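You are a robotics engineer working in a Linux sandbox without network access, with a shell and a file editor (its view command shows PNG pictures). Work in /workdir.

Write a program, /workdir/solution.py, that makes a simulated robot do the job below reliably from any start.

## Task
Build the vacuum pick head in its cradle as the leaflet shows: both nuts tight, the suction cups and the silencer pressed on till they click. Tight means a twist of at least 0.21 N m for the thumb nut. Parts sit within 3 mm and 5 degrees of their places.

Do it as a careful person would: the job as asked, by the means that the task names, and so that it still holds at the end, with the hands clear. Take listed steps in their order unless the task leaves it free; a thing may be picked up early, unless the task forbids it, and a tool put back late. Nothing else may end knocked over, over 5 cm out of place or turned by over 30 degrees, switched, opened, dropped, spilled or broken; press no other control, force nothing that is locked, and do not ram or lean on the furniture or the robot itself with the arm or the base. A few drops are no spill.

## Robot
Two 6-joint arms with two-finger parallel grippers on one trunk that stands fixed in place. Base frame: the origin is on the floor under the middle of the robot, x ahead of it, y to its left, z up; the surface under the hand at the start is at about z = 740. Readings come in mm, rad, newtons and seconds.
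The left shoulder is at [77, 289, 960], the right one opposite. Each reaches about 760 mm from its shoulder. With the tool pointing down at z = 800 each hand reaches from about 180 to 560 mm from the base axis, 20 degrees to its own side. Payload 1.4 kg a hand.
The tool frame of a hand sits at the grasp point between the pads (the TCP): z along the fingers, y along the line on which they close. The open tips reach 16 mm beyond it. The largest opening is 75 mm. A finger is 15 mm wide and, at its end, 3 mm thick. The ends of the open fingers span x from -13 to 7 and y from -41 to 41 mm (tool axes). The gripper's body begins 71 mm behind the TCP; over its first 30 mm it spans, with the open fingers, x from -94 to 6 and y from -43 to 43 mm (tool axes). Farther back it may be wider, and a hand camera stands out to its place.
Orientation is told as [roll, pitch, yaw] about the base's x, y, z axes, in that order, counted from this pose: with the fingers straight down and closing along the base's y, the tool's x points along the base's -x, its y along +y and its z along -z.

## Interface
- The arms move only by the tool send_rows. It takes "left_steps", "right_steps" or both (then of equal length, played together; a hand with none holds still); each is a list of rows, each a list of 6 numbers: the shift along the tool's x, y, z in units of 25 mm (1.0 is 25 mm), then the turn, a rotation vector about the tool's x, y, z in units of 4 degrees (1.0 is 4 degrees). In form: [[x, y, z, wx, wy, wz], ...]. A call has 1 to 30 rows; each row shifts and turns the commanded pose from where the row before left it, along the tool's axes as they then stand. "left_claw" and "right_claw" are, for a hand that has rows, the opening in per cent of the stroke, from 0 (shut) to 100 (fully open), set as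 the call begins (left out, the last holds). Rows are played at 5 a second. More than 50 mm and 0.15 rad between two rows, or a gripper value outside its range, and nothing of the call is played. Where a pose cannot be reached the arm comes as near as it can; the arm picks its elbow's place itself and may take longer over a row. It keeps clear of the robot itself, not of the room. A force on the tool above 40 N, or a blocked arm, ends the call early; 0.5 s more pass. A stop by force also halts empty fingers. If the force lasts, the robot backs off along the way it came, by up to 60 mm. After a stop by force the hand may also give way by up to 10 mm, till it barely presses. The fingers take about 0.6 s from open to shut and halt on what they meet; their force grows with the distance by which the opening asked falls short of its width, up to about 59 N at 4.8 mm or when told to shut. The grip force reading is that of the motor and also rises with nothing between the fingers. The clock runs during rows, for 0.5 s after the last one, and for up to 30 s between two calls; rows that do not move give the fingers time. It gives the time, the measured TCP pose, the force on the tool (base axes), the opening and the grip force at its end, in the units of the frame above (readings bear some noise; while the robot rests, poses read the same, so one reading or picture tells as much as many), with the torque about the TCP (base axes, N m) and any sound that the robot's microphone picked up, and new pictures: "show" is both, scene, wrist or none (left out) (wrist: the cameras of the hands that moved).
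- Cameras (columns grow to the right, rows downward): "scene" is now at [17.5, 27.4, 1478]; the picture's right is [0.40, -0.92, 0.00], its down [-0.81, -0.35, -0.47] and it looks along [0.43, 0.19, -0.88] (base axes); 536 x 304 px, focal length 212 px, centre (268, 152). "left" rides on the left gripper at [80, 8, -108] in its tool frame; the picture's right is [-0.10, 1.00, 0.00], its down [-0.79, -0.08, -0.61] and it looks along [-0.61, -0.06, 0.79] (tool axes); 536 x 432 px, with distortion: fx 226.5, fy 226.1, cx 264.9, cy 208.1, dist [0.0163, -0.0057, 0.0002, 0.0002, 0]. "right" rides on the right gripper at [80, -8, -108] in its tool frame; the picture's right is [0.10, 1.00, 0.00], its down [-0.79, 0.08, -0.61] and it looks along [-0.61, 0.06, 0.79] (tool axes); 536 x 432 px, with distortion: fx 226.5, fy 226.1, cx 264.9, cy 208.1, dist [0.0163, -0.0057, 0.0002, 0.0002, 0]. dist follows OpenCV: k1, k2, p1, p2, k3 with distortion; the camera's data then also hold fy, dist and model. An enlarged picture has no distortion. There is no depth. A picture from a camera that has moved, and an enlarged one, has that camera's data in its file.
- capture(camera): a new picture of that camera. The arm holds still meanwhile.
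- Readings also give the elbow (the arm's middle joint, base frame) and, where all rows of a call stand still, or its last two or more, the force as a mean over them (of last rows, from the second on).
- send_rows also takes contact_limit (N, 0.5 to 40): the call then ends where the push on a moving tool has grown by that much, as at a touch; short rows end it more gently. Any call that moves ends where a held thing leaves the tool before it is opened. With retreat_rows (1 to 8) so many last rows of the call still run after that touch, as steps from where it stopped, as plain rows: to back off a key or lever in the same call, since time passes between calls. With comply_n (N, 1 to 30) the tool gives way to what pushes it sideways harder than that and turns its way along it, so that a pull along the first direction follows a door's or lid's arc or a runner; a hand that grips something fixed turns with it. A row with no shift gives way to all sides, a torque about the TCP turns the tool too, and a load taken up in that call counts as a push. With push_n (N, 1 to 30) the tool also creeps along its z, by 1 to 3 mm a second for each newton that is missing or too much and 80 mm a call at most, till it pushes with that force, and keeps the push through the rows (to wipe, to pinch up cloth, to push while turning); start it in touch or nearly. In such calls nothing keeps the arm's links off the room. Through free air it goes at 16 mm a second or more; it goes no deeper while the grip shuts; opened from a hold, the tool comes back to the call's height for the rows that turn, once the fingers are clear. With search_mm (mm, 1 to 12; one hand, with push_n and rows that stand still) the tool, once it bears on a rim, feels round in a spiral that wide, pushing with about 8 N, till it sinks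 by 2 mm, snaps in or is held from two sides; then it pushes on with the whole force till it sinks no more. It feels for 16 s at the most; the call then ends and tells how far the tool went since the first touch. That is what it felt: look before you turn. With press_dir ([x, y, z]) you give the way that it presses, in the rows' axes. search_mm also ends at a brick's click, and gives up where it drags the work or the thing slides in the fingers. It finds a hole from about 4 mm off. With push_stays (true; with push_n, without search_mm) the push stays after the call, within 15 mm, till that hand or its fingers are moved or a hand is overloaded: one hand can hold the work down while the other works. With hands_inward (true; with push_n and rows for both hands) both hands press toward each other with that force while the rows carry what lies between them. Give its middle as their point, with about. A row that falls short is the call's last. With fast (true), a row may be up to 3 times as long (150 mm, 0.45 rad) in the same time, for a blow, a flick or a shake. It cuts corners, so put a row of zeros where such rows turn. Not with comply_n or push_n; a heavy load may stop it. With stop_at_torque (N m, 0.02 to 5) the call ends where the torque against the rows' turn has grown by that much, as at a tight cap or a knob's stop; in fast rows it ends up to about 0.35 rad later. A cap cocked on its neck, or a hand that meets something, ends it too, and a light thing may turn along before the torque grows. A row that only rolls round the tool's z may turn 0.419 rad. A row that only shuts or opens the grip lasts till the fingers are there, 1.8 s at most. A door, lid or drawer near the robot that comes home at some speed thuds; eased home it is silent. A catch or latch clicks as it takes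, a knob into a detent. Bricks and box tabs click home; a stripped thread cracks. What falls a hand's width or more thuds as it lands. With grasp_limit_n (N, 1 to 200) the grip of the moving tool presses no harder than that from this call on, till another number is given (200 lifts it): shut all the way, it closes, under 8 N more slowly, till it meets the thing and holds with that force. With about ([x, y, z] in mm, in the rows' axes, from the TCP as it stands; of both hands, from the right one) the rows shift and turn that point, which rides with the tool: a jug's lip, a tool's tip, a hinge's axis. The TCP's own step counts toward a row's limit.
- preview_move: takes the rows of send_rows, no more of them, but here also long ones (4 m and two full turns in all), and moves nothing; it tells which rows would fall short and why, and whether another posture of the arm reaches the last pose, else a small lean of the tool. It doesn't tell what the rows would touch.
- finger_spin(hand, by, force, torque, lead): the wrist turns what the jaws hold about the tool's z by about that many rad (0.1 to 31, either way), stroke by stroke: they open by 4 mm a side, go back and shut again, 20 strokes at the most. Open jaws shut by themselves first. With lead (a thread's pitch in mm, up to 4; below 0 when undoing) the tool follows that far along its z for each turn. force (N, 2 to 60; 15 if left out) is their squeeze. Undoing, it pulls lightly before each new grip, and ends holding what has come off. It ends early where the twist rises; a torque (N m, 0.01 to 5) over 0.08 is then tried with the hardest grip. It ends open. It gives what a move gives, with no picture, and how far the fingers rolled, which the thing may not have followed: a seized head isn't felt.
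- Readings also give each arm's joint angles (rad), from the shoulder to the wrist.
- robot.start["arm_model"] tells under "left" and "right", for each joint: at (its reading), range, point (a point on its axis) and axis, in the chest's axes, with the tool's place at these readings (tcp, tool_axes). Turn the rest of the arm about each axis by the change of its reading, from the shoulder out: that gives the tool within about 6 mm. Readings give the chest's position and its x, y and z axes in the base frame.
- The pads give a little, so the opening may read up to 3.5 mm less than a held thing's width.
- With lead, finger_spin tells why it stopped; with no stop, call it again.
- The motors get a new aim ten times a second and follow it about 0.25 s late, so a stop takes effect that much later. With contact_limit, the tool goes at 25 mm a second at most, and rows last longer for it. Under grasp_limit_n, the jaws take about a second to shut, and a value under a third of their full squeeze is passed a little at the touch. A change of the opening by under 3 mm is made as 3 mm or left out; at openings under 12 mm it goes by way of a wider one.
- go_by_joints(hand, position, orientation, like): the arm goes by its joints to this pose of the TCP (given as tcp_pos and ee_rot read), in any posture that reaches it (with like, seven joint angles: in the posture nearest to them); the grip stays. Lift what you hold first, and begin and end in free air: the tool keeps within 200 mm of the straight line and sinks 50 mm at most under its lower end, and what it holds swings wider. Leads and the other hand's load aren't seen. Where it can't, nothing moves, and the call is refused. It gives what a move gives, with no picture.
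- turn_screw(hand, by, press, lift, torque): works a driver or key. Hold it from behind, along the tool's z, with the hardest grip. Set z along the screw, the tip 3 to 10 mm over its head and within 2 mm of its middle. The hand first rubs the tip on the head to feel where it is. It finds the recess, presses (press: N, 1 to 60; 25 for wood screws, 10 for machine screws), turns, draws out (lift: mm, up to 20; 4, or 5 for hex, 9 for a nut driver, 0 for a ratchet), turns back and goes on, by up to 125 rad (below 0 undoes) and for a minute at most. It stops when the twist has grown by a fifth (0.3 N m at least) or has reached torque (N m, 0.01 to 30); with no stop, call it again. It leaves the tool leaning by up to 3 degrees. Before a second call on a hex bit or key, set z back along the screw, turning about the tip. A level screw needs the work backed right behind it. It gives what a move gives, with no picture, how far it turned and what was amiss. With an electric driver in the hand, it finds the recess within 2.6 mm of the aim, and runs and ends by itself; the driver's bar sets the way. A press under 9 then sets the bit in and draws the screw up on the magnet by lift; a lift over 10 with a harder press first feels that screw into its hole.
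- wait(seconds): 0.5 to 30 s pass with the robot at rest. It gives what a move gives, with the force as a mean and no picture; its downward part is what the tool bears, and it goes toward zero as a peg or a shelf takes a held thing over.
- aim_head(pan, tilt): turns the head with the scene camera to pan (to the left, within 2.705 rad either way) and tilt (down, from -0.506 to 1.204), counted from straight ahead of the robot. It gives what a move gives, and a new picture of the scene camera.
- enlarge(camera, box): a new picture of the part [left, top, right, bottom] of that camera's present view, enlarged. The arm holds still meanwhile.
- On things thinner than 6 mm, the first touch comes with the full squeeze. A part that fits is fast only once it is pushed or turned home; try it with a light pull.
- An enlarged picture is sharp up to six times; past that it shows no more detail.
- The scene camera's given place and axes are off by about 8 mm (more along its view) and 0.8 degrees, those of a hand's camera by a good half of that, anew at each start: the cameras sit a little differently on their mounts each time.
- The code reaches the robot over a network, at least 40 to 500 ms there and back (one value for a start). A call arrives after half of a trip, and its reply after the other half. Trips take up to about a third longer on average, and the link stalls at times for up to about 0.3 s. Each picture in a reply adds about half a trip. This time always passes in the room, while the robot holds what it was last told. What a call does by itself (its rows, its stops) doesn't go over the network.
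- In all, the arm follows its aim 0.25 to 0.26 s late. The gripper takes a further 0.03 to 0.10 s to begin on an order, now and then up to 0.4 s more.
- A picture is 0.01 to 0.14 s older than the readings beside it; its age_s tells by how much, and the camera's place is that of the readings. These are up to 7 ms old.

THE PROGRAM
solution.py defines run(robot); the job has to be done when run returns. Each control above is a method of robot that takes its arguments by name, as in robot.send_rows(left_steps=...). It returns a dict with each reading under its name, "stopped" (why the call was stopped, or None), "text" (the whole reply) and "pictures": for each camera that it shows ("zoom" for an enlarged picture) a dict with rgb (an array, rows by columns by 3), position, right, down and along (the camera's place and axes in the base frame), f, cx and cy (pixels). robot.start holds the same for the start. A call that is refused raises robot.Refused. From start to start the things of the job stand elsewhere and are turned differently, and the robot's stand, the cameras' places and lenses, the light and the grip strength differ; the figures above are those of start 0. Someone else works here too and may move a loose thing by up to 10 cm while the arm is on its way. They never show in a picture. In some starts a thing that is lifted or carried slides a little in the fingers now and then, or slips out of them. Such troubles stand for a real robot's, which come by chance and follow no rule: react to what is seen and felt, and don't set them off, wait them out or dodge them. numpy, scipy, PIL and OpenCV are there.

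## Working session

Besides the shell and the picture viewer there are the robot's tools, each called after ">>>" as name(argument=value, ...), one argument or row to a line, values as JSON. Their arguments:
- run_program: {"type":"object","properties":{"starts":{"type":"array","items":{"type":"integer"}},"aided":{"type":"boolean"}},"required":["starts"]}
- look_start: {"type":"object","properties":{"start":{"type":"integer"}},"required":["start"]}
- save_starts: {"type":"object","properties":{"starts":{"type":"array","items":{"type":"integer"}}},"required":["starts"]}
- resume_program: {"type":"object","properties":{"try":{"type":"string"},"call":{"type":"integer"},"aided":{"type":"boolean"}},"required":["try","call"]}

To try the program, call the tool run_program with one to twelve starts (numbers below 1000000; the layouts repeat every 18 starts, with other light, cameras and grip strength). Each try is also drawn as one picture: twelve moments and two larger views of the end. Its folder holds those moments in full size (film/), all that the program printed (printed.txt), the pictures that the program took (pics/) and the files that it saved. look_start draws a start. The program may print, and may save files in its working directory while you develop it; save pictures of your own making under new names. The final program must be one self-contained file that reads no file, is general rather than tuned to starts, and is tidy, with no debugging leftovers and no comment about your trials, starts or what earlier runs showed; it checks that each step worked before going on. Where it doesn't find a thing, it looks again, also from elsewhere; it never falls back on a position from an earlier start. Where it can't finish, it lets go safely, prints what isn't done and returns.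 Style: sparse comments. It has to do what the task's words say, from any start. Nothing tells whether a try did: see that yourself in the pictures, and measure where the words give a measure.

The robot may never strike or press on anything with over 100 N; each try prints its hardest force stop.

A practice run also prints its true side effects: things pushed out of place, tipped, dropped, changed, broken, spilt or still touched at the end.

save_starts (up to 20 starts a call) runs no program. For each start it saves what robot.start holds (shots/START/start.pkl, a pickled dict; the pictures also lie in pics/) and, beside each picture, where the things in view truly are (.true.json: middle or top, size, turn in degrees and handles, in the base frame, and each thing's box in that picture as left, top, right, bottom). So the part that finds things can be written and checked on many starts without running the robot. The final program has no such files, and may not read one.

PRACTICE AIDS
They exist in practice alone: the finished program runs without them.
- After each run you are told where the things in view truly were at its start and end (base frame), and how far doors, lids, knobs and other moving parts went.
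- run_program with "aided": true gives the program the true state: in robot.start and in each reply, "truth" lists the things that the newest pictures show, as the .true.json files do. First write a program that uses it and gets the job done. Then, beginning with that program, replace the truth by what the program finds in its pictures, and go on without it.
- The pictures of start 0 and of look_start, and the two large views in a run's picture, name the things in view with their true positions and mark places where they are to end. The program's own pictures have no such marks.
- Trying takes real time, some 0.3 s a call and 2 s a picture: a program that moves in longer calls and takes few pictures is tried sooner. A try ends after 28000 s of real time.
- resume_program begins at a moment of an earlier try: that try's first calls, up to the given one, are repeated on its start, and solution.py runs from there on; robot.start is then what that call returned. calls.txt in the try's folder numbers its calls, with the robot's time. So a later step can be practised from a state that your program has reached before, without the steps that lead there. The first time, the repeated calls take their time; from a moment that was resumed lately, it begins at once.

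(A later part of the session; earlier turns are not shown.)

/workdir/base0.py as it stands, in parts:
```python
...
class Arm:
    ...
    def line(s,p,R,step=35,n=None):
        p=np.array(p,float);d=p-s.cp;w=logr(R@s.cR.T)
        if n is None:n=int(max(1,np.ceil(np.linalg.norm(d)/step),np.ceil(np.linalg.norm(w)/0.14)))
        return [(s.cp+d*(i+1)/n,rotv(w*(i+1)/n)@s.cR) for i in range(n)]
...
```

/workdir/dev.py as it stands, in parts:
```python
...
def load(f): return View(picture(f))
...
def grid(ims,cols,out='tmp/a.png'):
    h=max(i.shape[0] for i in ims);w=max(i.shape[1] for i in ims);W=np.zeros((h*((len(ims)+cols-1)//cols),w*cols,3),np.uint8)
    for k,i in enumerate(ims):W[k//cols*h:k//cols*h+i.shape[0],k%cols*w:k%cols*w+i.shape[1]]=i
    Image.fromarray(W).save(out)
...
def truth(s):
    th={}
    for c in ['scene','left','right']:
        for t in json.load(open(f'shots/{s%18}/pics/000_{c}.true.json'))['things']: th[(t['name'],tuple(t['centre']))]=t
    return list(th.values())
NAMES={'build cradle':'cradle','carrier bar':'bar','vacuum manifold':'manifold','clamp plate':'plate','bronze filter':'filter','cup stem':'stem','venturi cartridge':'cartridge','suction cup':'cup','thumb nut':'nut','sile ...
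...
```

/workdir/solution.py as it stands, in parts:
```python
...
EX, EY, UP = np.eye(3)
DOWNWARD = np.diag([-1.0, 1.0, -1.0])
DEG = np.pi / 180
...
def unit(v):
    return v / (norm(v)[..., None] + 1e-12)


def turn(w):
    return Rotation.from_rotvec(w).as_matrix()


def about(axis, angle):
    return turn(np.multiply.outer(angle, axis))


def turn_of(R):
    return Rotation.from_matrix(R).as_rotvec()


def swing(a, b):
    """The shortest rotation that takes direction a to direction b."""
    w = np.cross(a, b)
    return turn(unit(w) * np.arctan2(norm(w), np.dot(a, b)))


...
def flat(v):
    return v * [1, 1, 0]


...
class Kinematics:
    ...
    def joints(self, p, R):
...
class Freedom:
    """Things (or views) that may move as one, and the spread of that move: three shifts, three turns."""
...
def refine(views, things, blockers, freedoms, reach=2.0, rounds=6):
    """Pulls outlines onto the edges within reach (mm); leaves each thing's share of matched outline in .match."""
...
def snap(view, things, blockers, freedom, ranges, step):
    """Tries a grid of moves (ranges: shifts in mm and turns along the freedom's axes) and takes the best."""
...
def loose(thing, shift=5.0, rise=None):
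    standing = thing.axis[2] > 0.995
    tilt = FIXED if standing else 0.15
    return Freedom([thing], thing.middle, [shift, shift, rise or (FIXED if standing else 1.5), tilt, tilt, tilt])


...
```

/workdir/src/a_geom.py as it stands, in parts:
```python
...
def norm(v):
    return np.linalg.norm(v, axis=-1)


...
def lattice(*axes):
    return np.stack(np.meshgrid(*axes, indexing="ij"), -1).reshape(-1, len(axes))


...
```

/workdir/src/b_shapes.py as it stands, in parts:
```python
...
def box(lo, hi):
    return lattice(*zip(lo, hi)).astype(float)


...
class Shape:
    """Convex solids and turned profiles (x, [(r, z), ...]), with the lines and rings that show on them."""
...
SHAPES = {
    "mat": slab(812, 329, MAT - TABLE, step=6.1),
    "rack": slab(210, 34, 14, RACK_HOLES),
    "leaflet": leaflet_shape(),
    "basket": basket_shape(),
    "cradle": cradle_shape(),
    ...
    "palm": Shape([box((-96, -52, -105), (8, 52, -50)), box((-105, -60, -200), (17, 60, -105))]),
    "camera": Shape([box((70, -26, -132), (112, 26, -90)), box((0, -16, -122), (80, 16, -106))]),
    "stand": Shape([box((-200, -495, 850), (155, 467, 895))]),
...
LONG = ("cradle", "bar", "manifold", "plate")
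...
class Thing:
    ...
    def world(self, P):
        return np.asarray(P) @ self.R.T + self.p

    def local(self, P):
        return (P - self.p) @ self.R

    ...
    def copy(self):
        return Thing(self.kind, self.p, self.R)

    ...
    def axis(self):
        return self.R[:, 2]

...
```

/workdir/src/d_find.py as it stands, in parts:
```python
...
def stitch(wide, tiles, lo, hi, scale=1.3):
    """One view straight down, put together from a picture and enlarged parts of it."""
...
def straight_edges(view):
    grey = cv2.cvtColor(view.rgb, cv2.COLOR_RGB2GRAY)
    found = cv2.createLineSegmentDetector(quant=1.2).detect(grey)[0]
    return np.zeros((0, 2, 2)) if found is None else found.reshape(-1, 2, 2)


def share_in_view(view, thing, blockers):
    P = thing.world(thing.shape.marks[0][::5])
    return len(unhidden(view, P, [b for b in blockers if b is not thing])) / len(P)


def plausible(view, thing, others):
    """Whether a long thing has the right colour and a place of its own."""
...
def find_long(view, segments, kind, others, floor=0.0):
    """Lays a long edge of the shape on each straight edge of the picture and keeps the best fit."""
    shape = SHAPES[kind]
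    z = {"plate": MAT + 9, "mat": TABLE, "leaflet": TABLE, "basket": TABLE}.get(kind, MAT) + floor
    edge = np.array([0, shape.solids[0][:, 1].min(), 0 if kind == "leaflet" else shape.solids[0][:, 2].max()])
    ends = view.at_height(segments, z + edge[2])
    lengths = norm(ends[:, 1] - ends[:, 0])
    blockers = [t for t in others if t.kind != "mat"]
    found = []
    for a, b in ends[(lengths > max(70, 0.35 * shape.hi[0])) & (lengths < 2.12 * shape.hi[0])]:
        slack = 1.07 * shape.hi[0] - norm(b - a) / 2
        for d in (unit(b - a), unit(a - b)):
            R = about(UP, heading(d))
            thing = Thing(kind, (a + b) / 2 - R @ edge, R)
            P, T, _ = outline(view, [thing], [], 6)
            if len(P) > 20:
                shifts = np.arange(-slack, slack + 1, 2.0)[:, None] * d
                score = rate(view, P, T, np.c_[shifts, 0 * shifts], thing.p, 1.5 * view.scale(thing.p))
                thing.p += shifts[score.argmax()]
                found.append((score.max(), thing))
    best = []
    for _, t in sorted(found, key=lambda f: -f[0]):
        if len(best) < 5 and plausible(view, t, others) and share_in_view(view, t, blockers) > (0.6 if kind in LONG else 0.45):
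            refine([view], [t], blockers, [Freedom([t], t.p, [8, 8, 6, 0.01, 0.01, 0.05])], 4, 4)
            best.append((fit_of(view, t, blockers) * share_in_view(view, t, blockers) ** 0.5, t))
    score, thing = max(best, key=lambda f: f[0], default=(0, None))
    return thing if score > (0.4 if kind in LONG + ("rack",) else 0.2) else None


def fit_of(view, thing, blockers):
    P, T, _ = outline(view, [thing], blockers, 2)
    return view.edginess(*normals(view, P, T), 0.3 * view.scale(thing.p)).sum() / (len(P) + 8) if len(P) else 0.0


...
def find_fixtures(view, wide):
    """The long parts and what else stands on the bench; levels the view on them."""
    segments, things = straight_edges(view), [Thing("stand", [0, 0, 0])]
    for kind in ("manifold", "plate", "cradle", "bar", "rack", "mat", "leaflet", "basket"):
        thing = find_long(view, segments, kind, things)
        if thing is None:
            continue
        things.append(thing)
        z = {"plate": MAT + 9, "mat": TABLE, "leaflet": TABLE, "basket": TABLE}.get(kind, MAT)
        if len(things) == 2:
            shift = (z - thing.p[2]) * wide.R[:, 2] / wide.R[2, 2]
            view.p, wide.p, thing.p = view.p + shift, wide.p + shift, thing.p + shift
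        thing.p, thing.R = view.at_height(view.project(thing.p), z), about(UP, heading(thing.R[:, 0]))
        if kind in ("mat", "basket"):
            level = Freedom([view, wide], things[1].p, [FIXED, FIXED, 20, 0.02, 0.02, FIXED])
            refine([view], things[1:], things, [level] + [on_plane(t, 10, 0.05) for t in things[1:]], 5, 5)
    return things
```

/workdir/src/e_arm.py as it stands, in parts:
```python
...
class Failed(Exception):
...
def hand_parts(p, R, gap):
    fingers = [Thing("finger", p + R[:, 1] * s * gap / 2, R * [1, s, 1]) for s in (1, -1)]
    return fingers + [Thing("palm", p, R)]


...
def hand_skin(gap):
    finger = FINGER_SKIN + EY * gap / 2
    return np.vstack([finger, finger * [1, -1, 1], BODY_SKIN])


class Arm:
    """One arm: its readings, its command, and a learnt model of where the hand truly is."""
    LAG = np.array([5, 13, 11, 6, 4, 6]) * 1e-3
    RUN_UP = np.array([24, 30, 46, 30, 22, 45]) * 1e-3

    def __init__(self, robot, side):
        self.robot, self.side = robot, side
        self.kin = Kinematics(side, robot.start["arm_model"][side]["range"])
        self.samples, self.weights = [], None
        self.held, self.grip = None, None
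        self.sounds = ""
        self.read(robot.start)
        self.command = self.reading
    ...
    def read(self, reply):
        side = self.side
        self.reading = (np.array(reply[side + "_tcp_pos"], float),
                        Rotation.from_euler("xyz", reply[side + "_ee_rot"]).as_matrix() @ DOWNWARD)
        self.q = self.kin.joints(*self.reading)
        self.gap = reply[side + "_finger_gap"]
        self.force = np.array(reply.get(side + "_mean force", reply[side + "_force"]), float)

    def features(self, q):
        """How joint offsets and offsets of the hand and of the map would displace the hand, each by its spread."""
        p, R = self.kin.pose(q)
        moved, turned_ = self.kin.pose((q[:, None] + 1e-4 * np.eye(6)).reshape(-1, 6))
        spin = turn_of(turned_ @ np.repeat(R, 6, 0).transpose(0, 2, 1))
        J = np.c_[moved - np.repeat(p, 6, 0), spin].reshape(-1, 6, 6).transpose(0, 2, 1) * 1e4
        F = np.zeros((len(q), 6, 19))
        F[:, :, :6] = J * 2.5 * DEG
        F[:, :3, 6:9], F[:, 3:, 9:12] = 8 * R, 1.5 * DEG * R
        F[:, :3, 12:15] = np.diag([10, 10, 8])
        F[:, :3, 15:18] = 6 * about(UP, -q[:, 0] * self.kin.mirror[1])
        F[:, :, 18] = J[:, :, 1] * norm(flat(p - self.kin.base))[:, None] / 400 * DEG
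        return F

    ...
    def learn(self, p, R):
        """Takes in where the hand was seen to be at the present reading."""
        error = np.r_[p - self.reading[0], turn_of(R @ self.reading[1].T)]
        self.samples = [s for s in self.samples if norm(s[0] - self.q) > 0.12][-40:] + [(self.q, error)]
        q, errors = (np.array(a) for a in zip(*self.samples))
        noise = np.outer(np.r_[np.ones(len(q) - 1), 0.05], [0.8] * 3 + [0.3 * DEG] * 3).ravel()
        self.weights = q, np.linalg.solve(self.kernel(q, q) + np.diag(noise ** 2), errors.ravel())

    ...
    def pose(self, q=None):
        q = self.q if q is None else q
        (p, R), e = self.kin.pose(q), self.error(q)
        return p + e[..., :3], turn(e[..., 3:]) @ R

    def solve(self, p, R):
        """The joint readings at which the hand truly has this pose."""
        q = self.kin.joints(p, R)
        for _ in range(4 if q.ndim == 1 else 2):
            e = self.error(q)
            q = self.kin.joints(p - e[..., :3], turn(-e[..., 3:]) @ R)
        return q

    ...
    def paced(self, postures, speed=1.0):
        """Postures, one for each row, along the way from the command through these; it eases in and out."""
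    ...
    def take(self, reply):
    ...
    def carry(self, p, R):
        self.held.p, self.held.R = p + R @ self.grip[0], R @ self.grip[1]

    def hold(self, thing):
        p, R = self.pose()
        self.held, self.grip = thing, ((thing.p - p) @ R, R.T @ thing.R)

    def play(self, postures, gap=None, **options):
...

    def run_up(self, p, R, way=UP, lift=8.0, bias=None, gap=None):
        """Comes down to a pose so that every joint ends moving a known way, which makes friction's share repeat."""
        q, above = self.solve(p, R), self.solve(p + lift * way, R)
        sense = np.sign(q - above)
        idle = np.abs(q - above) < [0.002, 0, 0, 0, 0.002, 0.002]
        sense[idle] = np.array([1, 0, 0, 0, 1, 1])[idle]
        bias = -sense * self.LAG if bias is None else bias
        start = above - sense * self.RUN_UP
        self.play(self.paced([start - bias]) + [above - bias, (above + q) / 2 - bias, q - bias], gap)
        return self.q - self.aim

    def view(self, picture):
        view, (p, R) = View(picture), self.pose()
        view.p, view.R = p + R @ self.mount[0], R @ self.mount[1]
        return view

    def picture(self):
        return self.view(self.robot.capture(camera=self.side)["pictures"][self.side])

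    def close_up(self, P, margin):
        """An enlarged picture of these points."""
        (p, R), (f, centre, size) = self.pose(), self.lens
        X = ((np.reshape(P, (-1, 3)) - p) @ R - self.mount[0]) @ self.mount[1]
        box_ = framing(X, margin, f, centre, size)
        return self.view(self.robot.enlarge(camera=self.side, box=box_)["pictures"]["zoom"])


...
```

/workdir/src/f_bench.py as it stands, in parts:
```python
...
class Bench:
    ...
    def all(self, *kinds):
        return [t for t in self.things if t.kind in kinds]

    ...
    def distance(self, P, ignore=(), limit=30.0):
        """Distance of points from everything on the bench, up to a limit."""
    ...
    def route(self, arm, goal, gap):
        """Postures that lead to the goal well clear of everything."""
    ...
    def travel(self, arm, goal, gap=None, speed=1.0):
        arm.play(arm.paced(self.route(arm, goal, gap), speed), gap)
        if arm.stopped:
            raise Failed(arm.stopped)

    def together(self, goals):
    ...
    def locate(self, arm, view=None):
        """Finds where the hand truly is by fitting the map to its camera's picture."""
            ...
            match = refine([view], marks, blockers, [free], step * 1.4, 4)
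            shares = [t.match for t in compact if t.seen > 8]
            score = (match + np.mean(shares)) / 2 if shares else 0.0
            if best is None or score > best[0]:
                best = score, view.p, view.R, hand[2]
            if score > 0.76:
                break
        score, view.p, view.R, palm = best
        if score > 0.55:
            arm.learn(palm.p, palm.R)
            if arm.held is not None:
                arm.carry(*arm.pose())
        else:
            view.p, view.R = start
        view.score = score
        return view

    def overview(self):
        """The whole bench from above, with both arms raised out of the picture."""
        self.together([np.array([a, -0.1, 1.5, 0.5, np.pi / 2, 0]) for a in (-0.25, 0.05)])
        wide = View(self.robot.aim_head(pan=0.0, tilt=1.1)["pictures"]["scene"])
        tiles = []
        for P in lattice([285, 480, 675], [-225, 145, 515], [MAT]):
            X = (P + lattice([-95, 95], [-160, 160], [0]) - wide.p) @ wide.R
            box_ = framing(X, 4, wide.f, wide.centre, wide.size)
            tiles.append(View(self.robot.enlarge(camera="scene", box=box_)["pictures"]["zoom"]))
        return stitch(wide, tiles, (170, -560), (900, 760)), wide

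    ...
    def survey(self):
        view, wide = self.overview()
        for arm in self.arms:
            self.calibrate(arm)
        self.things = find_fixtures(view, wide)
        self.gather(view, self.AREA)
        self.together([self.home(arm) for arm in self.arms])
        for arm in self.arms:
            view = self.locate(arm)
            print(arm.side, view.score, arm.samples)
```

View /workdir/tmp/a.png

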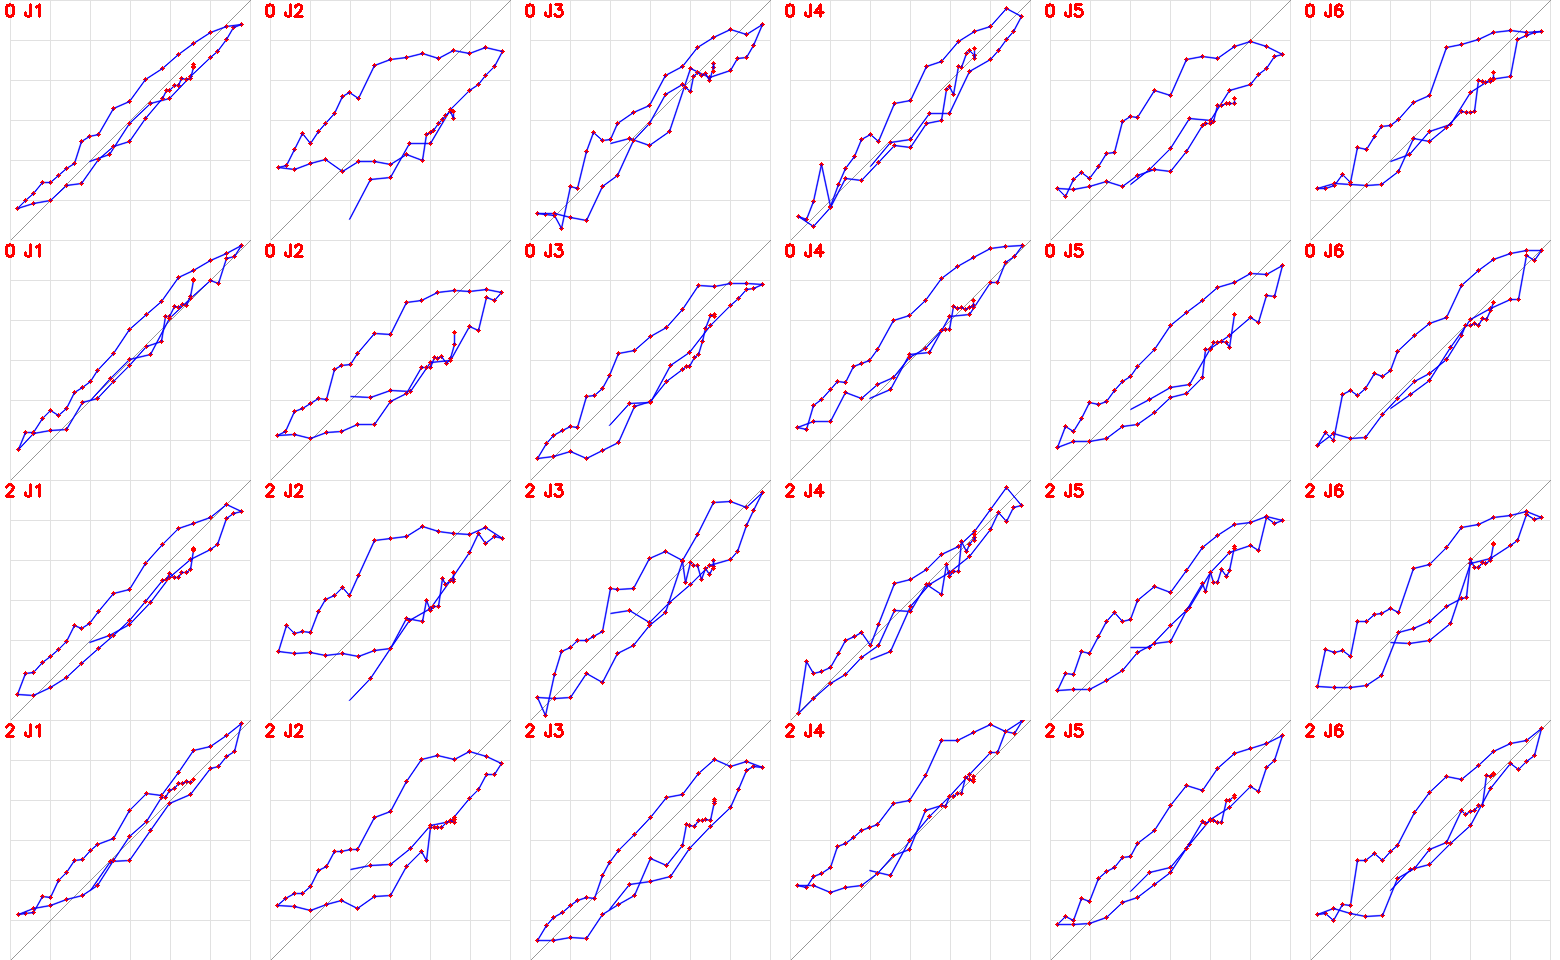

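```bash
cd /workdir; export OMP_NUM_THREADS=1 OPENBLAS_NUM_THREADS=1; cat >> dev.py <<'E'
def mosaic_of(d):
    d=d+'/pics/';sc=sorted(glob.glob(d+'*_scene.png'))
    sc=[f for f in sc if all(os.path.exists(d+f"{int(f.split('/')[-1][:3])+k:03d}_zoom.png") for k in range(1,10))][0]
    n=int(sc.split('/')[-1][:3]);w=load(sc)
    return w,stitch(w,[load(d+f'{n+k:03d}_zoom') for k in range(1,10)],(170,-560),(900,760))
E
cat > t22.py <<'E'
from dev import *
w,v=mosaic_of('runs/012_start4')
seg=straight_edges(v);B=[Thing('stand',[0,0,0])]
for kind in LONG:
    t=find_long(v,seg,kind,B);print(kind,t and (t.p,fit_of(v,t,B)))
im=v.rgb.copy()
for a,b in seg:
    if norm(b-a)>60:cv2.line(im,tuple(a.astype(int).tolist()),tuple(b.astype(int).tolist()),(255,0,0),1)
grid([cv2.resize(im,None,fx=.7,fy=.7,interpolation=cv2.INTER_AREA)],1)
E
python t22.py
```

```text
cradle (array([413.857, 201.208, 735.443]), np.float32(0.65872973))
bar (array([392.401, 407.614, 733.816]), np.float32(0.7016097))
manifold (array([699.729,  40.486, 752.591]), np.float32(0.41728398))
plate (array([389.096, 556.229, 746.706]), np.float32(0.67332006))
```

View /workdir/tmp/a.png

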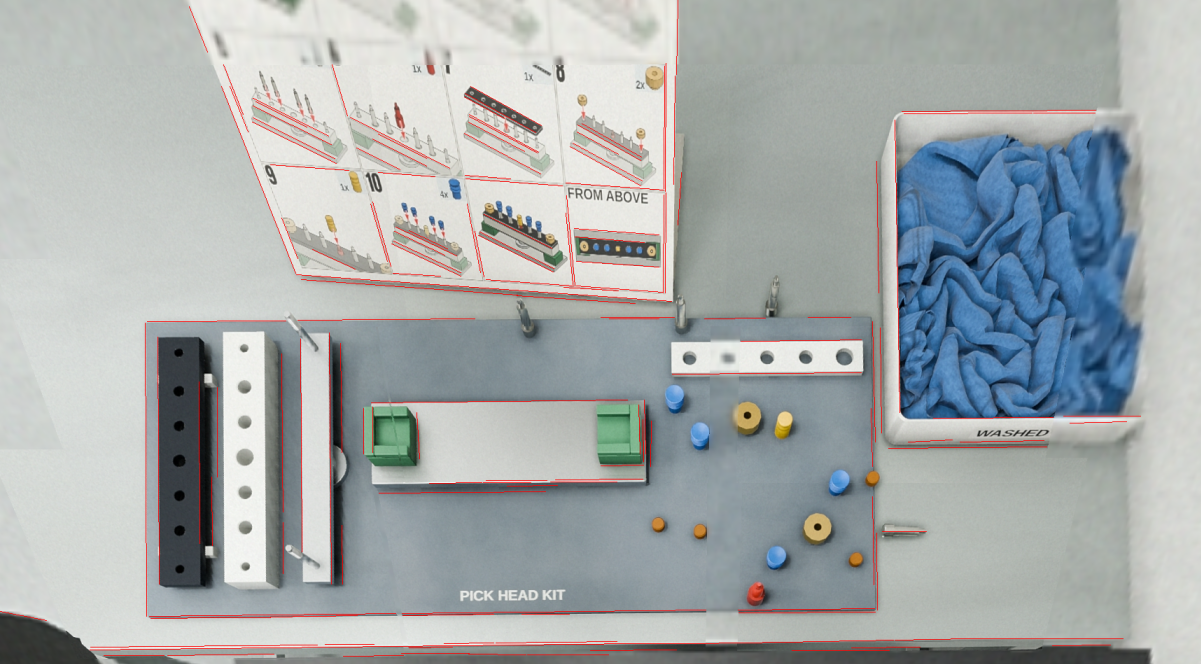

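```bash
cd /workdir; export OMP_NUM_THREADS=1 OPENBLAS_NUM_THREADS=1; python - <<'E'
import re
s=open('src/d_find.py').read()
s=s.replace('''    found = cv2.createLineSegmentDetector(quant=1.2).detect(grey)[0]
    return np.zeros((0, 2, 2)) if found is None else found.reshape(-1, 2, 2)
''','''    found = [cv2.createLineSegmentDetector(*way, quant=1.2).detect(grey)[0] for way in ((1, 0.8), (0, 0.5))]
    return np.vstack([np.zeros((0, 2, 2))] + [f.reshape(-1, 2, 2) for f in found if f is not None])
''')
s=s.replace('''        if len(best) < 5 and plausible(view, t, others) and share_in_view(view, t, blockers) > (0.6 if kind in LONG else 0.45):
''','''        if len(best) == 6 or any(norm(t.p - p) < 2.5 for p in tried):
            continue
        if plausible(view, t, others) and share_in_view(view, t, blockers) > (0.6 if kind in LONG else 0.45):
            tried.append(t.p)
''').replace('''    best = []
    for _, t in sorted(found''','''    best, tried = [], []
    for _, t in sorted(found''')
s=s.replace('for kind in ("manifold", "plate", "cradle", "bar", "rack", "mat", "leaflet", "basket"):','for kind in ("plate", "cradle", "manifold", "bar", "rack", "mat", "leaflet", "basket"):')
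open('src/d_find.py','w').write(s)
s=open('src/f_bench.py').read()
s=s.replace('lattice([-95, 95], [-160, 160], [0])','lattice([-95, 95], [-185, 185], [0])')
open('src/f_bench.py','w').write(s)
E
cat > t22.py <<'E'
from dev import *
for d in sorted(glob.glob('runs/009*')+glob.glob('runs/010*')+glob.glob('runs/012*'))[int(sys.argv[1])::2]:
    s=int(d.split('start')[1]);w,v=mosaic_of(d);t0=time.time();B=find_fixtures(v,w);T={NAMES[t['name']]:np.array(t['centre']) for t in truth(s)}
    print(s%18,len(B),' '.join(f"{t.kind[:3]} {fit_of(v,t,B):.2f}"+(str((t.p-T[t.kind])[:2].round().astype(int).tolist()) if t.kind in T else '') for t in B[1:]),round(time.time()-t0))
E
python t22.py 0 > tmp/o0 & python t22.py 1; wait; cat tmp/o0
```

```text
1 9 pla 0.69[-1, -4] cra 0.65[0, -6] man 0.77[-1, -5] bar 0.69[-1, -5] rac 0.69 mat 0.75 lea 0.78 bas 0.62 17
3 9 pla 0.68[23, 0] cra 0.61[19, -2] man 0.75[22, -1] bar 0.71[21, 0] rac 0.71 mat 0.73 lea 0.78 bas 0.60 15
5 9 pla 0.66[3, -4] cra 0.68[2, -5] man 0.77[3, -4] bar 0.71[2, -5] rac 0.72 mat 0.77 lea 0.77 bas 0.56 16
7 9 pla 0.67[-1, 11] cra 0.61[6, 11] man 0.76[1, 11] bar 0.69[2, 11] rac 0.67 mat 0.46 lea 0.75 bas 0.60 16
9 9 pla 0.65[1, -1] cra 0.67[1, -1] man 0.77[1, -1] bar 0.71[1, -1] rac 0.70 mat 0.57 lea 0.75 bas 0.68 18
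11 9 pla 0.63[5, -1] cra 0.60[1, -2] man 0.76[4, -1] bar 0.69[3, -1] rac 0.66 mat 0.74 lea 0.76 bas 0.48 15
13 9 pla 0.63[17, -6] cra 0.60[15, -7] man 0.68[14, -11] bar 0.69[16, -6] rac 0.66 mat 0.77 lea 0.77 bas 0.60 16
15 9 pla 0.66[-1, 0] cra 0.66[3, 0] man 0.76[-1, 0] bar 0.70[0, 0] rac 0.69 mat 0.69 lea 0.75 bas 0.62 20
17 9 pla 0.63[9, 1] cra 0.66[6, 1] man 0.75[8, 1] bar 0.70[7, 2] rac 0.72 mat 0.54 lea 0.77 bas 0.56 20
6 9 pla 0.70[1, 15] cra 0.63[1, 15] man 0.77[0, 15] bar 0.67[1, 15] rac 0.69 mat 0.74 lea 0.75 bas 0.65 18
0 9 pla 0.65[-2, 4] cra 0.70[-3, 4] man 0.74[-3, 4] bar 0.70[-3, 4] rac 0.72 mat 0.77 lea 0.76 bas 0.51 18
2 9 pla 0.66[-5, 7] cra 0.67[-6, 7] man 0.76[-5, 7] bar 0.71[-6, 7] rac 0.72 mat 0.72 lea 0.75 bas 0.62 18
4 9 pla 0.65[4, -14] cra 0.65[2, -15] man 0.75[4, -14] bar 0.69[3, -15] rac 0.74 mat 0.77 lea 0.74 bas 0.58 21
6 9 pla 0.66[0, 14] cra 0.66[5, 14] man 0.75[1, 14] bar 0.69[2, 14] rac 0.64 mat 0.76 lea 0.76 bas 0.64 19
8 9 pla 0.65[-6, -13] cra 0.62[-6, -14] man 0.76[-6, -14] bar 0.72[-6, -14] rac 0.71 mat 0.76 lea 0.76 bas 0.63 20
10 9 pla 0.66[-3, -7] cra 0.65[1, -8] man 0.73[-2, -7] bar 0.70[-1, -8] rac 0.68 mat 0.74 lea 0.74 bas 0.56 17
12 9 pla 0.69[-9, 10] cra 0.64[-5, 10] man 0.75[-9, 11] bar 0.71[-8, 10] rac 0.71 mat 0.74 lea 0.79 bas 0.57 20
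14 9 pla 0.63[14, -7] cra 0.62[9, -8] man 0.73[13, -7] bar 0.69[13, -8] rac 0.70 mat 0.65 lea 0.77 bas 0.65 19
16 9 pla 0.67[-8, 4] cra 0.71[-8, 5] man 0.75[-9, 5] bar 0.73[-9, 5] rac 0.74 mat 0.64 lea 0.77 bas 0.53 20
4 9 pla 0.67[-14, 2] cra 0.63[-9, 2] man 0.74[-14, 2] bar 0.70[-12, 2] rac 0.68 mat 0.74 lea 0.74 bas 0.57 17
```

```bash
cd /workdir; cat t16.py; ls runs/009_start18/pics | grep png | tr '\n' ' '; cat runs/009_start18/calls.txt | tail -22 | tr '\n' ';'; ls runs/009_start18; cat runs/012_start6/pics/017_left.json; ls runs/012_start6/pics | grep png | head -20 | tr '\n' ' '
```

```text
from dev import *
def hand(p,R,gap): return [Thing('finger',p+R[:,1]*s*gap/2,R*[1,s,1]) for s in (1,-1)]+[Thing('palm',p,R)]
ims=[]
for s in map(int,sys.argv[1:]):
    LOG=pickle.load(open(rundir(s)+'/log.pkl','rb'));w,v,B=pickle.load(open(f'tmp/map{s}.pkl','rb'));B=[t for t in B if t.kind!='stem']
    for t in B:t.shape=SHAPES[t.kind]
    for side in('left','right'):
        e=[e for e in LOG if e.get('tag')=='f' and e['side']==side][0];v=View(e['zoom']['pictures']['zoom']);p,R=e['pose'];f=hand(p,R,75)[:2];p0=v.p.copy()
        F=Freedom([v],p,[6,6,6,.009,.009,.009],v.R);snap(v,f,[],F,[14,14,14,0,0,0],1.2);m=refine([v],f,[],[F],1.5,4);cp=R.T@(v.p-p);cR=R.T@v.R
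        for r in [LOG[0]['start']]+[e['r'] for e in LOG if 'r' in e]:
            if side not in r.get('pictures',{}):continue
            t0=time.time();v=View(r['pictures'][side]);p=np.array(r[side+'_tcp_pos']);R=rpy(r[side+'_ee_rot']);v.p=p+R@cp;v.R=R@cR;H=hand(p,R,r[side+'_finger_gap'])
            T=[t for t in B[1:] if t.kind not in('basket',)];F=Freedom([v]+H,p,[12,12,6,.08,.08,.08])
            sc=snap(v,T,H+B[:1],F,[0,0,0,.16,.16,.16],4.0);m=refine([v],T,H+B[:1],[F],14,8);h=H[-1]
            print(s,side[0],np.array(r[side+'_joint angles'])[[0,1,3,4,5,6]].round(1),f'{sc:.2f} {m:.2f}',(h.p-p).round(1),'W',np.degrees(turn_of(h.R@R.T)).round(1),'T',np.degrees(turn_of(R.T@h.R)).round(1))
000_left.png 000_right.png 000_scene.png 001_left.png 001_right.png 002_zoom.png 003_zoom.png 006_zoom.png 007_zoom.png 009_zoom.png 010_zoom.png 011_scene.png 012_zoom.png 013_zoom.png 014_zoom.png 015_zoom.png 016_zoom.png 017_zoom.png 018_zoom.png 019_zoom.png 020_zoom.png 1 3.1 s send_rows;2 3.8 s enlarge;3 4.3 s enlarge;4 6.1 s send_rows;5 6.5 s enlarge;6 7.0 s enlarge;7 8.6 s send_rows;8 9.0 s enlarge;9 9.5 s enlarge;10 11.3 s aim_head;11 11.8 s enlarge;12 12.3 s enlarge;13 12.8 s enlarge;14 13.3 s enlarge;15 13.8 s enlarge;16 14.4 s enlarge;17 14.9 s enlarge;18 15.4 s enlarge;19 15.9 s enlarge;calls.txt
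film
film.png
pics
printed.txt
solution.py
{"position": [239.9, 338.1, 1052.3], "right": [0.0869, 0.996, 0.0203], "down": [0.7103, -0.0762, 0.6998], "along": [0.6986, -0.0464, -0.7141], "f": 226.5, "cx": 264.9, "cy": 208.1, "fy": 226.1, "dist": [0.0163, -0.0057, 0.0002, 0.0002, 0], "model": "radial", "age_s": 0.028}000_left.png 000_right.png 000_scene.png 002_scene.png 003_zoom.png 004_zoom.png 005_zoom.png 006_zoom.png 007_zoom.png 008_zoom.png 009_zoom.png 010_zoom.png 011_zoom.png 012_zoom.png 014_zoom.png 017_left.png 018_right.png 020_left.png 023_left.png 025_left.png 
```

```bash
cd /workdir; python - <<'E'
s=open('src/e_arm.py').read()
a=s.index('    def run_up(');b=s.index('    def view(self, picture)')
s=s[:a]+'''    def lead(self, step):
        """How far the command has to be ahead for the joints to make this step against their friction."""
        return self.LAG * np.clip(step / 0.002, -1, 1)

    def glide(self, postures, gap=None):
        """A move through free air; what the arm falls short by beyond its friction is sag, and is made up for from then on."""
        before = self.q if len(postures) < 4 else postures[-4]
        self.play(postures, gap)
        if self.stopped:
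            raise Failed(f"the {self.side} arm was stopped: {self.stopped}")
        lead, moved = self.aim - self.q, self.q - before
        lead = np.where(np.abs(moved) > 0.003, 0.5 * (lead + self.lead(moved)), lead)
        self.command = self.kin.pose(self.q + np.clip(lead, -1.2 * self.LAG, 1.2 * self.LAG))

    def line(self, p, R, pace):
        """Postures for a straight way to this pose, pace mm a row."""
        p0, R0 = self.pose()
        w = turn_of(R @ R0.T)
        n = int(np.ceil(max(norm(p - p0), 150 * norm(w)) / pace + 1e-6))
        f = np.r_[np.arange(1, n), [n - 0.25] * (n > 1), n][:, None] / n
        q = self.solve(p0 + f * (p - p0), turn(f * w) @ R0)
        if self.kin.margin(q).min() < min(0, self.kin.margin(self.q)):
            raise Failed(f"out of the {self.side} arm's reach")
        return list(q + self.lead(np.diff(np.vstack([self.q, q]), axis=0) * n))

    def reach(self, p, R, tolerance=1.0, lever=25.0, pace=8.0, tries=5, slack=1.0):
        """Goes straight to a pose and nudges the hand till the readings agree; the height counts less by slack."""
        self.glide(self.line(p, R, pace))
        goal = self.solve(p, R)
        J = self.jacobian(goal[None])[0] * np.array([1, 1, 1 / slack, lever, lever, lever])[:, None]
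        for _ in range(tries):
            miss = J @ (goal - self.q)
            if norm(miss) < tolerance:
                break
            step = np.linalg.solve(J.T @ J + 25 ** 2 * np.eye(6), J.T @ miss)
            lead = self.aim - self.q
            lead = np.where(lead * step > self.lead(step) * step, lead, 0.8 * self.lead(step))
            self.glide([self.q + step + lead])
        return norm(J @ (goal - self.q))

    def fingers(self, gap, force=200):
        return self.play([self.aim] * 2, gap, grasp_limit_n=force)

    def press(self, way, force, rows=3, **options):
        """Presses along a direction of the map; gives how far the hand went along it."""
        p, R = self.pose()
        read = self.kin.pose(self.solve(p + 10 * way, R))[0] - self.reading[0]
        self.play([self.aim] * rows, push_n=force, press_dir=(unit(read) @ self.command[1]).tolist(), **options)
        return (self.pose()[0] - p) @ way

'''+s[b:]
s=s.replace('''    LAG = np.array([5, 13, 11, 6, 4, 6]) * 1e-3
    RUN_UP = np.array([24, 30, 46, 30, 22, 45]) * 1e-3
''','''    LAG = np.array([3, 11, 6, 4, 5, 5]) * 1e-3
''')
s=s.replace('''    def features(self, q):
        """How joint offsets and offsets of the hand and of the map would displace the hand, each by its spread."""
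        p, R = self.kin.pose(q)
''','''    def jacobian(self, q):
        p, R = self.kin.pose(q)
''').replace('''        J = np.c_[moved - np.repeat(p, 6, 0), spin].reshape(-1, 6, 6).transpose(0, 2, 1) * 1e4
''','''        return np.c_[moved - np.repeat(p, 6, 0), spin].reshape(-1, 6, 6).transpose(0, 2, 1) * 1e4

    def features(self, q):
        """How joint offsets and offsets of the hand and of the map would displace the hand, each by its spread."""
        (p, R), J = self.kin.pose(q), self.jacobian(q)
''')
s=s.replace("for _ in range(4 if q.ndim == 1 else 2):","for _ in range(4 if q.size < 150 else 2):")
open('src/e_arm.py','w').write(s)
s=open('src/f_bench.py').read()
s=s.replace('''        arm.play(arm.paced(self.route(arm, goal, gap), speed), gap)
        if arm.stopped:
            raise Failed(arm.stopped)
''','''        if arm.kin.margin(goal) < 0:
            raise Failed(f"out of the {arm.side} arm's reach")
        arm.glide(arm.paced(self.route(arm, goal, gap), speed), gap)
''')
s=s.replace('''            view = self.locate(arm)
            print(arm.side, view.score, arm.samples)
''','''            self.locate(arm)
''')
s=s.replace("if score > 0.55:","if score > 0.62:")
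open('src/f_bench.py','w').write(s)
s=open('src/b_shapes.py').read()
s=s.replace('''Shape([box((70, -26, -132), (112, 26, -90)), box((0, -16, -122), (80, 16, -106))])''','''Shape([[(x, y, z) for x, z in ((72, -110), (96, -93), (116, -118), (92, -135)) for y in (-26, 26)],
                     box((0, -16, -122), (80, 16, -106))])''')
open('src/b_shapes.py','w').write(s)
E
cat > src/g_job.py <<'E'


# ---------------------------------------------------------------- handling parts

# height of the pinch on the part, its depth along the fingers, the part's width there, the squeeze, the greatest pitch
GRIPS = {"bar": (18, 8, 30, 200, 30), "manifold": (14, 8, 44, 200, 30), "plate": (4, 11, 44, 200, 30),
         "filter": (7.5, 13.5, 14, 15, 20), "stem": (30, 8, 10, 25, 30), "cartridge": (32, 10, 12, 25, 30),
         "nut": (11, 11, 30, 20, 20), "silencer": (16, 8, 16, 30, 30), "cup": (17, 8, 20, 30, 30)}


class Grip:
    """A way to hold a part: the fingers pitched against its axis, pinching at a point of it."""

    def __init__(self, kind, pitch):
        self.pitch = pitch
        height, self.depth, self.width, self.force, _ = GRIPS[kind]
        self.point = height * UP
        self.gap = max(self.width, 2 * SHAPES[kind].hi[1] * (kind != "bar")) + 14

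    def hand(self, thing, azimuth):
        R = thing.R @ about(UP, azimuth) @ about(EY, -self.pitch) @ DOWNWARD
        return thing.world(self.point) - self.depth * R[..., 2], R


class Handling(Bench):
    def stances(self, arm, thing, grip, gap, lift, ignore):
        """Costs and poses of the hand for all the sides from which it could hold the thing so."""
        azimuths = np.array([0, np.pi]) if thing.kind in LONG else np.arange(36) * 10 * DEG
        p, R = grip.hand(thing, azimuths)
        q = arm.solve(p, R)
        above = q + arm.kin.joints(p + lift * UP, R) - arm.kin.joints(p, R)
        margin = np.minimum(arm.kin.margin(q), arm.kin.margin(above))
        cost = 12 * np.maximum(0.25 - margin, 0) + 0.25 * q[:, 5] ** 2 + 0.5 * (q[:, 4] - np.pi / 2) ** 2 + 4 * np.abs(R[:, 2, 1])
        cost[(margin < 0.04) | (R[:, 2, 2] > -0.3)] = np.inf
        i = np.flatnonzero(np.isfinite(cost))
        if len(i):
            points = hand_skin(gap)
            need = np.clip(0.08 * norm(points - grip.depth * UP), 1.5, 8)
            d = self.distance((points @ R[i].transpose(0, 2, 1) + p[i, None]).reshape(-1, 3), ignore).reshape(len(i), -1)
            room = (d / need).min(1)
            cost[i] += np.where(room < 0.5, np.inf, 0.8 * np.maximum(2.5 - room, 0) ** 2)
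        return cost, p, R

    def stance(self, arm, thing, grip, gap, lift, ignore):
        cost, p, R = self.stances(arm, thing, grip, gap, lift, ignore)
        k = cost.argmin()
        return cost[k], p[k], R[k]

    def transfer(self, thing, goals, pitches, arms):
        """The cheapest (cost, arm, grip, goal) to bring a thing to one of the goals."""
        best = np.inf, None, None, None
        for arm in arms:
            for pitch in sorted(pitches, key=abs):
                grip = Grip(thing.kind, pitch * DEG)
                cost = 4 * grip.pitch ** 2
                if cost < best[0]:
                    cost += self.stance(arm, thing, grip, grip.gap, self.lift(thing), [thing])[0]
                for goal in goals:
                    if cost < best[0]:
                        total = cost + self.stance(arm, goal, grip, grip.width + 8, self.lift(thing), [thing])[0]
                        if total < best[0]:
                            best = total, arm, grip, goal
        return best

    def lift(self, thing):
        return 55 if thing.kind in LONG else 35

    def look(self, arm, thing):
        """Fits a thing on the bench to a close picture."""
        blockers = self.blockers()
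        if thing.kind in LONG:
            view = arm.picture()
            free = Freedom([thing], thing.middle, [4, 4, 2, 0.03, 0.02, 0.03], thing.R)
            return refine([view], [thing], blockers, [free], 4, 6)
        view = arm.close_up(thing.world(thing.shape.corners), 10)
        free = loose(thing, rise=1.0)
        snap(view, [thing], blockers, free, [8, 8, 0, 0, 0, 0], 1.0)
        return refine([view], [thing], blockers, [free], 1.5, 5)

    def inspect(self, arm, view=None):
        """Fits the held thing to a close picture."""
        thing, (p, R) = arm.held, arm.pose()
        view = view or (arm.picture() if thing.kind in LONG else arm.close_up(thing.world(thing.shape.corners), 8))
        free = Freedom([thing], p + 10 * R[:, 2], [1.5, 0.5, 1.5, 0.01, 0.08, 0.01], R)
        match = refine([view], [thing], self.blockers(), [free], 2.5, 6)
        arm.hold(thing)
        return match

    def pick(self, arm, thing, grip):
        lift = self.lift(thing)
        _, p, R = self.stance(arm, thing, grip, grip.gap, lift, [thing])
        self.travel(arm, arm.solve(p + (lift + 10) * UP, R), grip.gap)
        self.locate(arm)
        before = thing.copy()
        if self.look(arm, thing) < 0.55:
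            raise Failed(f"the {thing.kind} is not where it was")
        if thing.kind in LONG:
            p, R = thing.world(before.local(p)), thing.R @ before.R.T @ R
        else:
            p = p + thing.world(grip.point) - before.world(grip.point)
        arm.reach(p + (min(thing.height - grip.point[2], 20) + 20 - grip.depth) * UP, R, 2.0, slack=3)
        arm.reach(p, R, 1.2, 100 if thing.kind in LONG else 25)
        arm.fingers(0, grip.force)
        if not grip.width - 6 < arm.gap < grip.width + 3:
            raise Failed(f"the {thing.kind} was missed")
        p, R = arm.pose()
        arm.hold(thing)
        pinch = arm.grip[0] + arm.grip[1] @ grip.point
        side = arm.grip[1][:, 1] * np.sign(arm.grip[1][1, 1]) if thing.kind in LONG else unit(EY - arm.grip[1][:, 2] * arm.grip[1][1, 2])
        Q = swing(side, EY) @ arm.grip[1]
        arm.grip = pinch * [1, 0, 1] - Q @ grip.point, Q
        arm.glide(arm.line(p + lift * UP, R, 8))
        self.inspect(arm)

    def sight(self, arm, goal):
        """Sees the held thing and the work in one picture, and so where the one stands to the other."""
        thing = arm.held
        if thing.kind in LONG:
            view = arm.close_up(thing.world(lattice([-140, 70], [-45, 45], [-30, 20])), 5)
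        else:
            view = arm.close_up(np.vstack([thing.world(thing.shape.corners), goal.p]), 16)
        match = self.inspect(arm, view)
        p, R = arm.pose()
        hand = hand_parts(p, R, arm.gap) + [thing.copy()]
        free = Freedom([view] + hand, p, [1.5, 1.5, 1.0, 0.003, 0.003, 0.005])
        seen = refine([view], self.built, hand, [free], 2.0, 6)
        if seen > 0.5:
            arm.learn(hand[2].p, hand[2].R)
            arm.carry(*arm.pose())
        return match, seen

    def hand_for(self, arm, goal, R):
        """The hand's pose near orientation R that gives the held thing this pose."""
        offset, Q = arm.grip
        if goal.kind in LONG:
            R = max((goal.R @ about(UP, a) @ Q.T for a in (0, np.pi)), key=lambda S: (S * R).sum())
        else:
            R = swing(R @ Q[:, 2], goal.axis) @ R
        return goal.p - R @ offset, R

    def bring(self, arm, goal, grip, height, tolerance=0.6):
        """Holds the thing this high over its goal."""
        thing = arm.held
        lever = 100 if thing.kind in LONG else 25
        R = self.stance(arm, goal, grip, grip.width + 8, self.lift(thing), [thing])[2]
        p, R = self.hand_for(arm, goal, R)
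        self.travel(arm, arm.solve(p + (height + 14) * UP, R), speed=0.6)
        self.locate(arm)
        self.sight(arm, goal)
        for _ in range(3):
            p, R = self.hand_for(arm, goal, R)
            arm.reach(p + height * UP, R, tolerance, lever, 4, slack=3)
            self.sight(arm, goal)
            if self.miss(thing, goal) < 1.5 * tolerance:
                break
        return R

    def miss(self, thing, goal):
        ends = [[-118, 0, 0], [118, 0, 0]] if thing.kind in LONG else [[0, 0, 0]]
        return norm(flat(np.abs(goal.local(thing.world(ends))) - np.abs(ends))).max()

    def release(self, arm, grip, goal):
        thing, (p, R) = arm.held, arm.pose()
        arm.fingers(grip.width + 9)
        arm.held = None
        thing.p, thing.R = goal.p, goal.R
        arm.glide(arm.line(p + self.lift(thing) * UP, R, 8))
E
cat > harness.py <<'E'


import pickle,time,traceback,sys,io,base64,zlib
np.set_printoptions(suppress=True,linewidth=200,precision=2)
class Logged:
    def __init__(s,r):s.r=r;s.start=r.start;s.Refused=r.Refused;s.log=[None]
    def __getattr__(s,name):
        def call(**k):
            try:r=getattr(s.r,name)(**k)
            except s.Refused as e:s.log.append((name,k,str(e)));raise
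            d=dict(r);d['pictures']={c:{a:b for a,b in p.items() if a!='rgb'} for c,p in (r.get('pictures') or {}).items()}
            s.log.append((name,k,d));return r
        return call
class Pk(pickle.Pickler):
    def persistent_id(s,o):
        if isinstance(o,Logged):return 'robot'
        if isinstance(o,Shape):return 'S'+[k for k,v in SHAPES.items() if v is o][0]
        if isinstance(o,type) and globals().get(o.__name__) is o and o.__name__ not in('Rotation','ConvexHull'):return 'C'+o.__name__
def dumps(o):
    f=io.BytesIO();Pk(f).dump(o);return f.getvalue()
def loads(b,robot):
    u=pickle.Unpickler(io.BytesIO(b));u.persistent_load=lambda k:robot if k=='robot' else SHAPES[k[1:]] if k[0]=='S' else globals()[k[1:]]
    return u.load()
SNAPS=[];DEPTH=[0];ROBOT=[None];T0=time.time()
def short(x):
    if isinstance(x,(float,np.floating)):return f'{x:.2f}'
    if isinstance(x,(tuple,list)):return '('+' '.join(map(short,x[:6]))+')'
    if isinstance(x,Thing):return f'{x.kind}{x.p.round(1).tolist()}'.replace(' ','')+(f'/{np.degrees(np.arccos(min(1,x.axis[2]))):.1f}' if x.axis[2]<.9999 else '')
    if isinstance(x,Arm):return x.side[0].upper()
    if isinstance(x,View):return f'v{getattr(x,"score",0):.2f}'
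    if isinstance(x,Grip):return f'g{np.degrees(x.pitch):.0f}'
    if isinstance(x,np.ndarray):return str(x.round(1).tolist()).replace(' ','') if x.size<7 else 'R'
    return '' if x is None or isinstance(x,dict) else str(x)[:40]
def trace(cls,name,snap=False,extra=None):
    f=getattr(cls,name)
    def g(self,*a,**k):
        n=len(ROBOT[0].log);t=time.process_time()
        if snap and not any(isinstance(x,View) for x in a):SNAPS.append((name,n,dumps((self,a,k))))
        DEPTH[0]+=1;r='!'
        try:r=f(self,*a,**k);return r
        except Exception as e:r='!'+str(e);raise
        finally:
            DEPTH[0]-=1;t=time.process_time()-t
            try:x=extra(self,*a) if extra else ''
            except Exception:x='?'
            print(' '*DEPTH[0]+f'{n}-{len(ROBOT[0].log)-1}',name,short(a),'->',r if isinstance(r,str) else short(r),x,f'{t:.0f}s' if t>2 else '',flush=True)
    setattr(cls,name,g)
def text(k=-1):
    return ROBOT[0].log[k][2]['text']
def harness(robot,f):
    ROBOT[0]=r=Logged(robot)
    try:f(r)
    except Exception:traceback.print_exc(file=sys.stdout)
    pickle.dump((r.log,SNAPS),open('log.pkl','wb'));print('real',round(time.time()-T0),'cpu',round(time.process_time()));print(' '*3000)
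def traces():
    for n in('locate','look','inspect','pick','bring','release','transfer','travel'):trace(Handling,n,True)
    trace(Handling,'sight',True,lambda s,a,g:f'off {short(g.local(a.held.p))} miss {s.miss(a.held,g):.2f} grip {short(a.grip[0])} {short(a.grip[1][:,2]*57.3)}')
    trace(Arm,'reach',False,lambda s,p,R,*a:short(s.pose()[0]-p))
    trace(Arm,'fingers',False,lambda s,*a:s.gap)
    trace(Arm,'press',False,lambda s,*a:f'{short(s.held)} f {short(s.force)} {s.stopped}')
E
cat > exp.py <<'E'
def job(robot):
    b=Handling(robot);b.survey();print([short(t) for t in b.things])
    cr=b.all('cradle')[0];b.built=[cr]
    def at(kind,x,z):return Thing(kind,cr.world([x,0,z]),cr.R)
    steps=[(at('bar',0,16),6),(at('manifold',0,38),50),(at('filter',38,58),4),(at('filter',-76,58),4),(at('stem',38,50.5),11.5),(at('stem',-76,50.5),11.5),(at('cartridge',0,40.5),21.5)]
    for goal,depth in steps:
        pitches=range(-GRIPS[goal.kind][4],GRIPS[goal.kind][4]+1,10)
        (c,arm,grip,_),thing=min(((b.transfer(t,[goal],pitches,b.arms),t) for t in b.all(goal.kind) if t not in b.built),key=lambda o:o[0][0])
        b.pick(arm,thing,grip);R=b.bring(arm,goal,grip,depth+2.5)
        arm.press(-UP,8,search_mm=3);print(text())
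        b.sight(arm,goal);arm.take(robot.send_rows(**{arm.side+'_steps':[[0]*6]}));print(text()[:300]);print(robot.preview_move(**{arm.side+'_steps':[[0]*6]})['text'])
        if goal.kind=='filter':goal.p[2]-=17.5
        b.release(arm,grip,goal);b.built.append(thing)
def run(robot):
    traces();harness(robot,job)
E
cat > mk.sh <<'E'
cat /workdir/src/*.py /workdir/harness.py /workdir/${1:-exp.py} > /workdir/solution.py; python -m py_compile /workdir/solution.py
E
sh mk.sh
```

```text
(no output)
```

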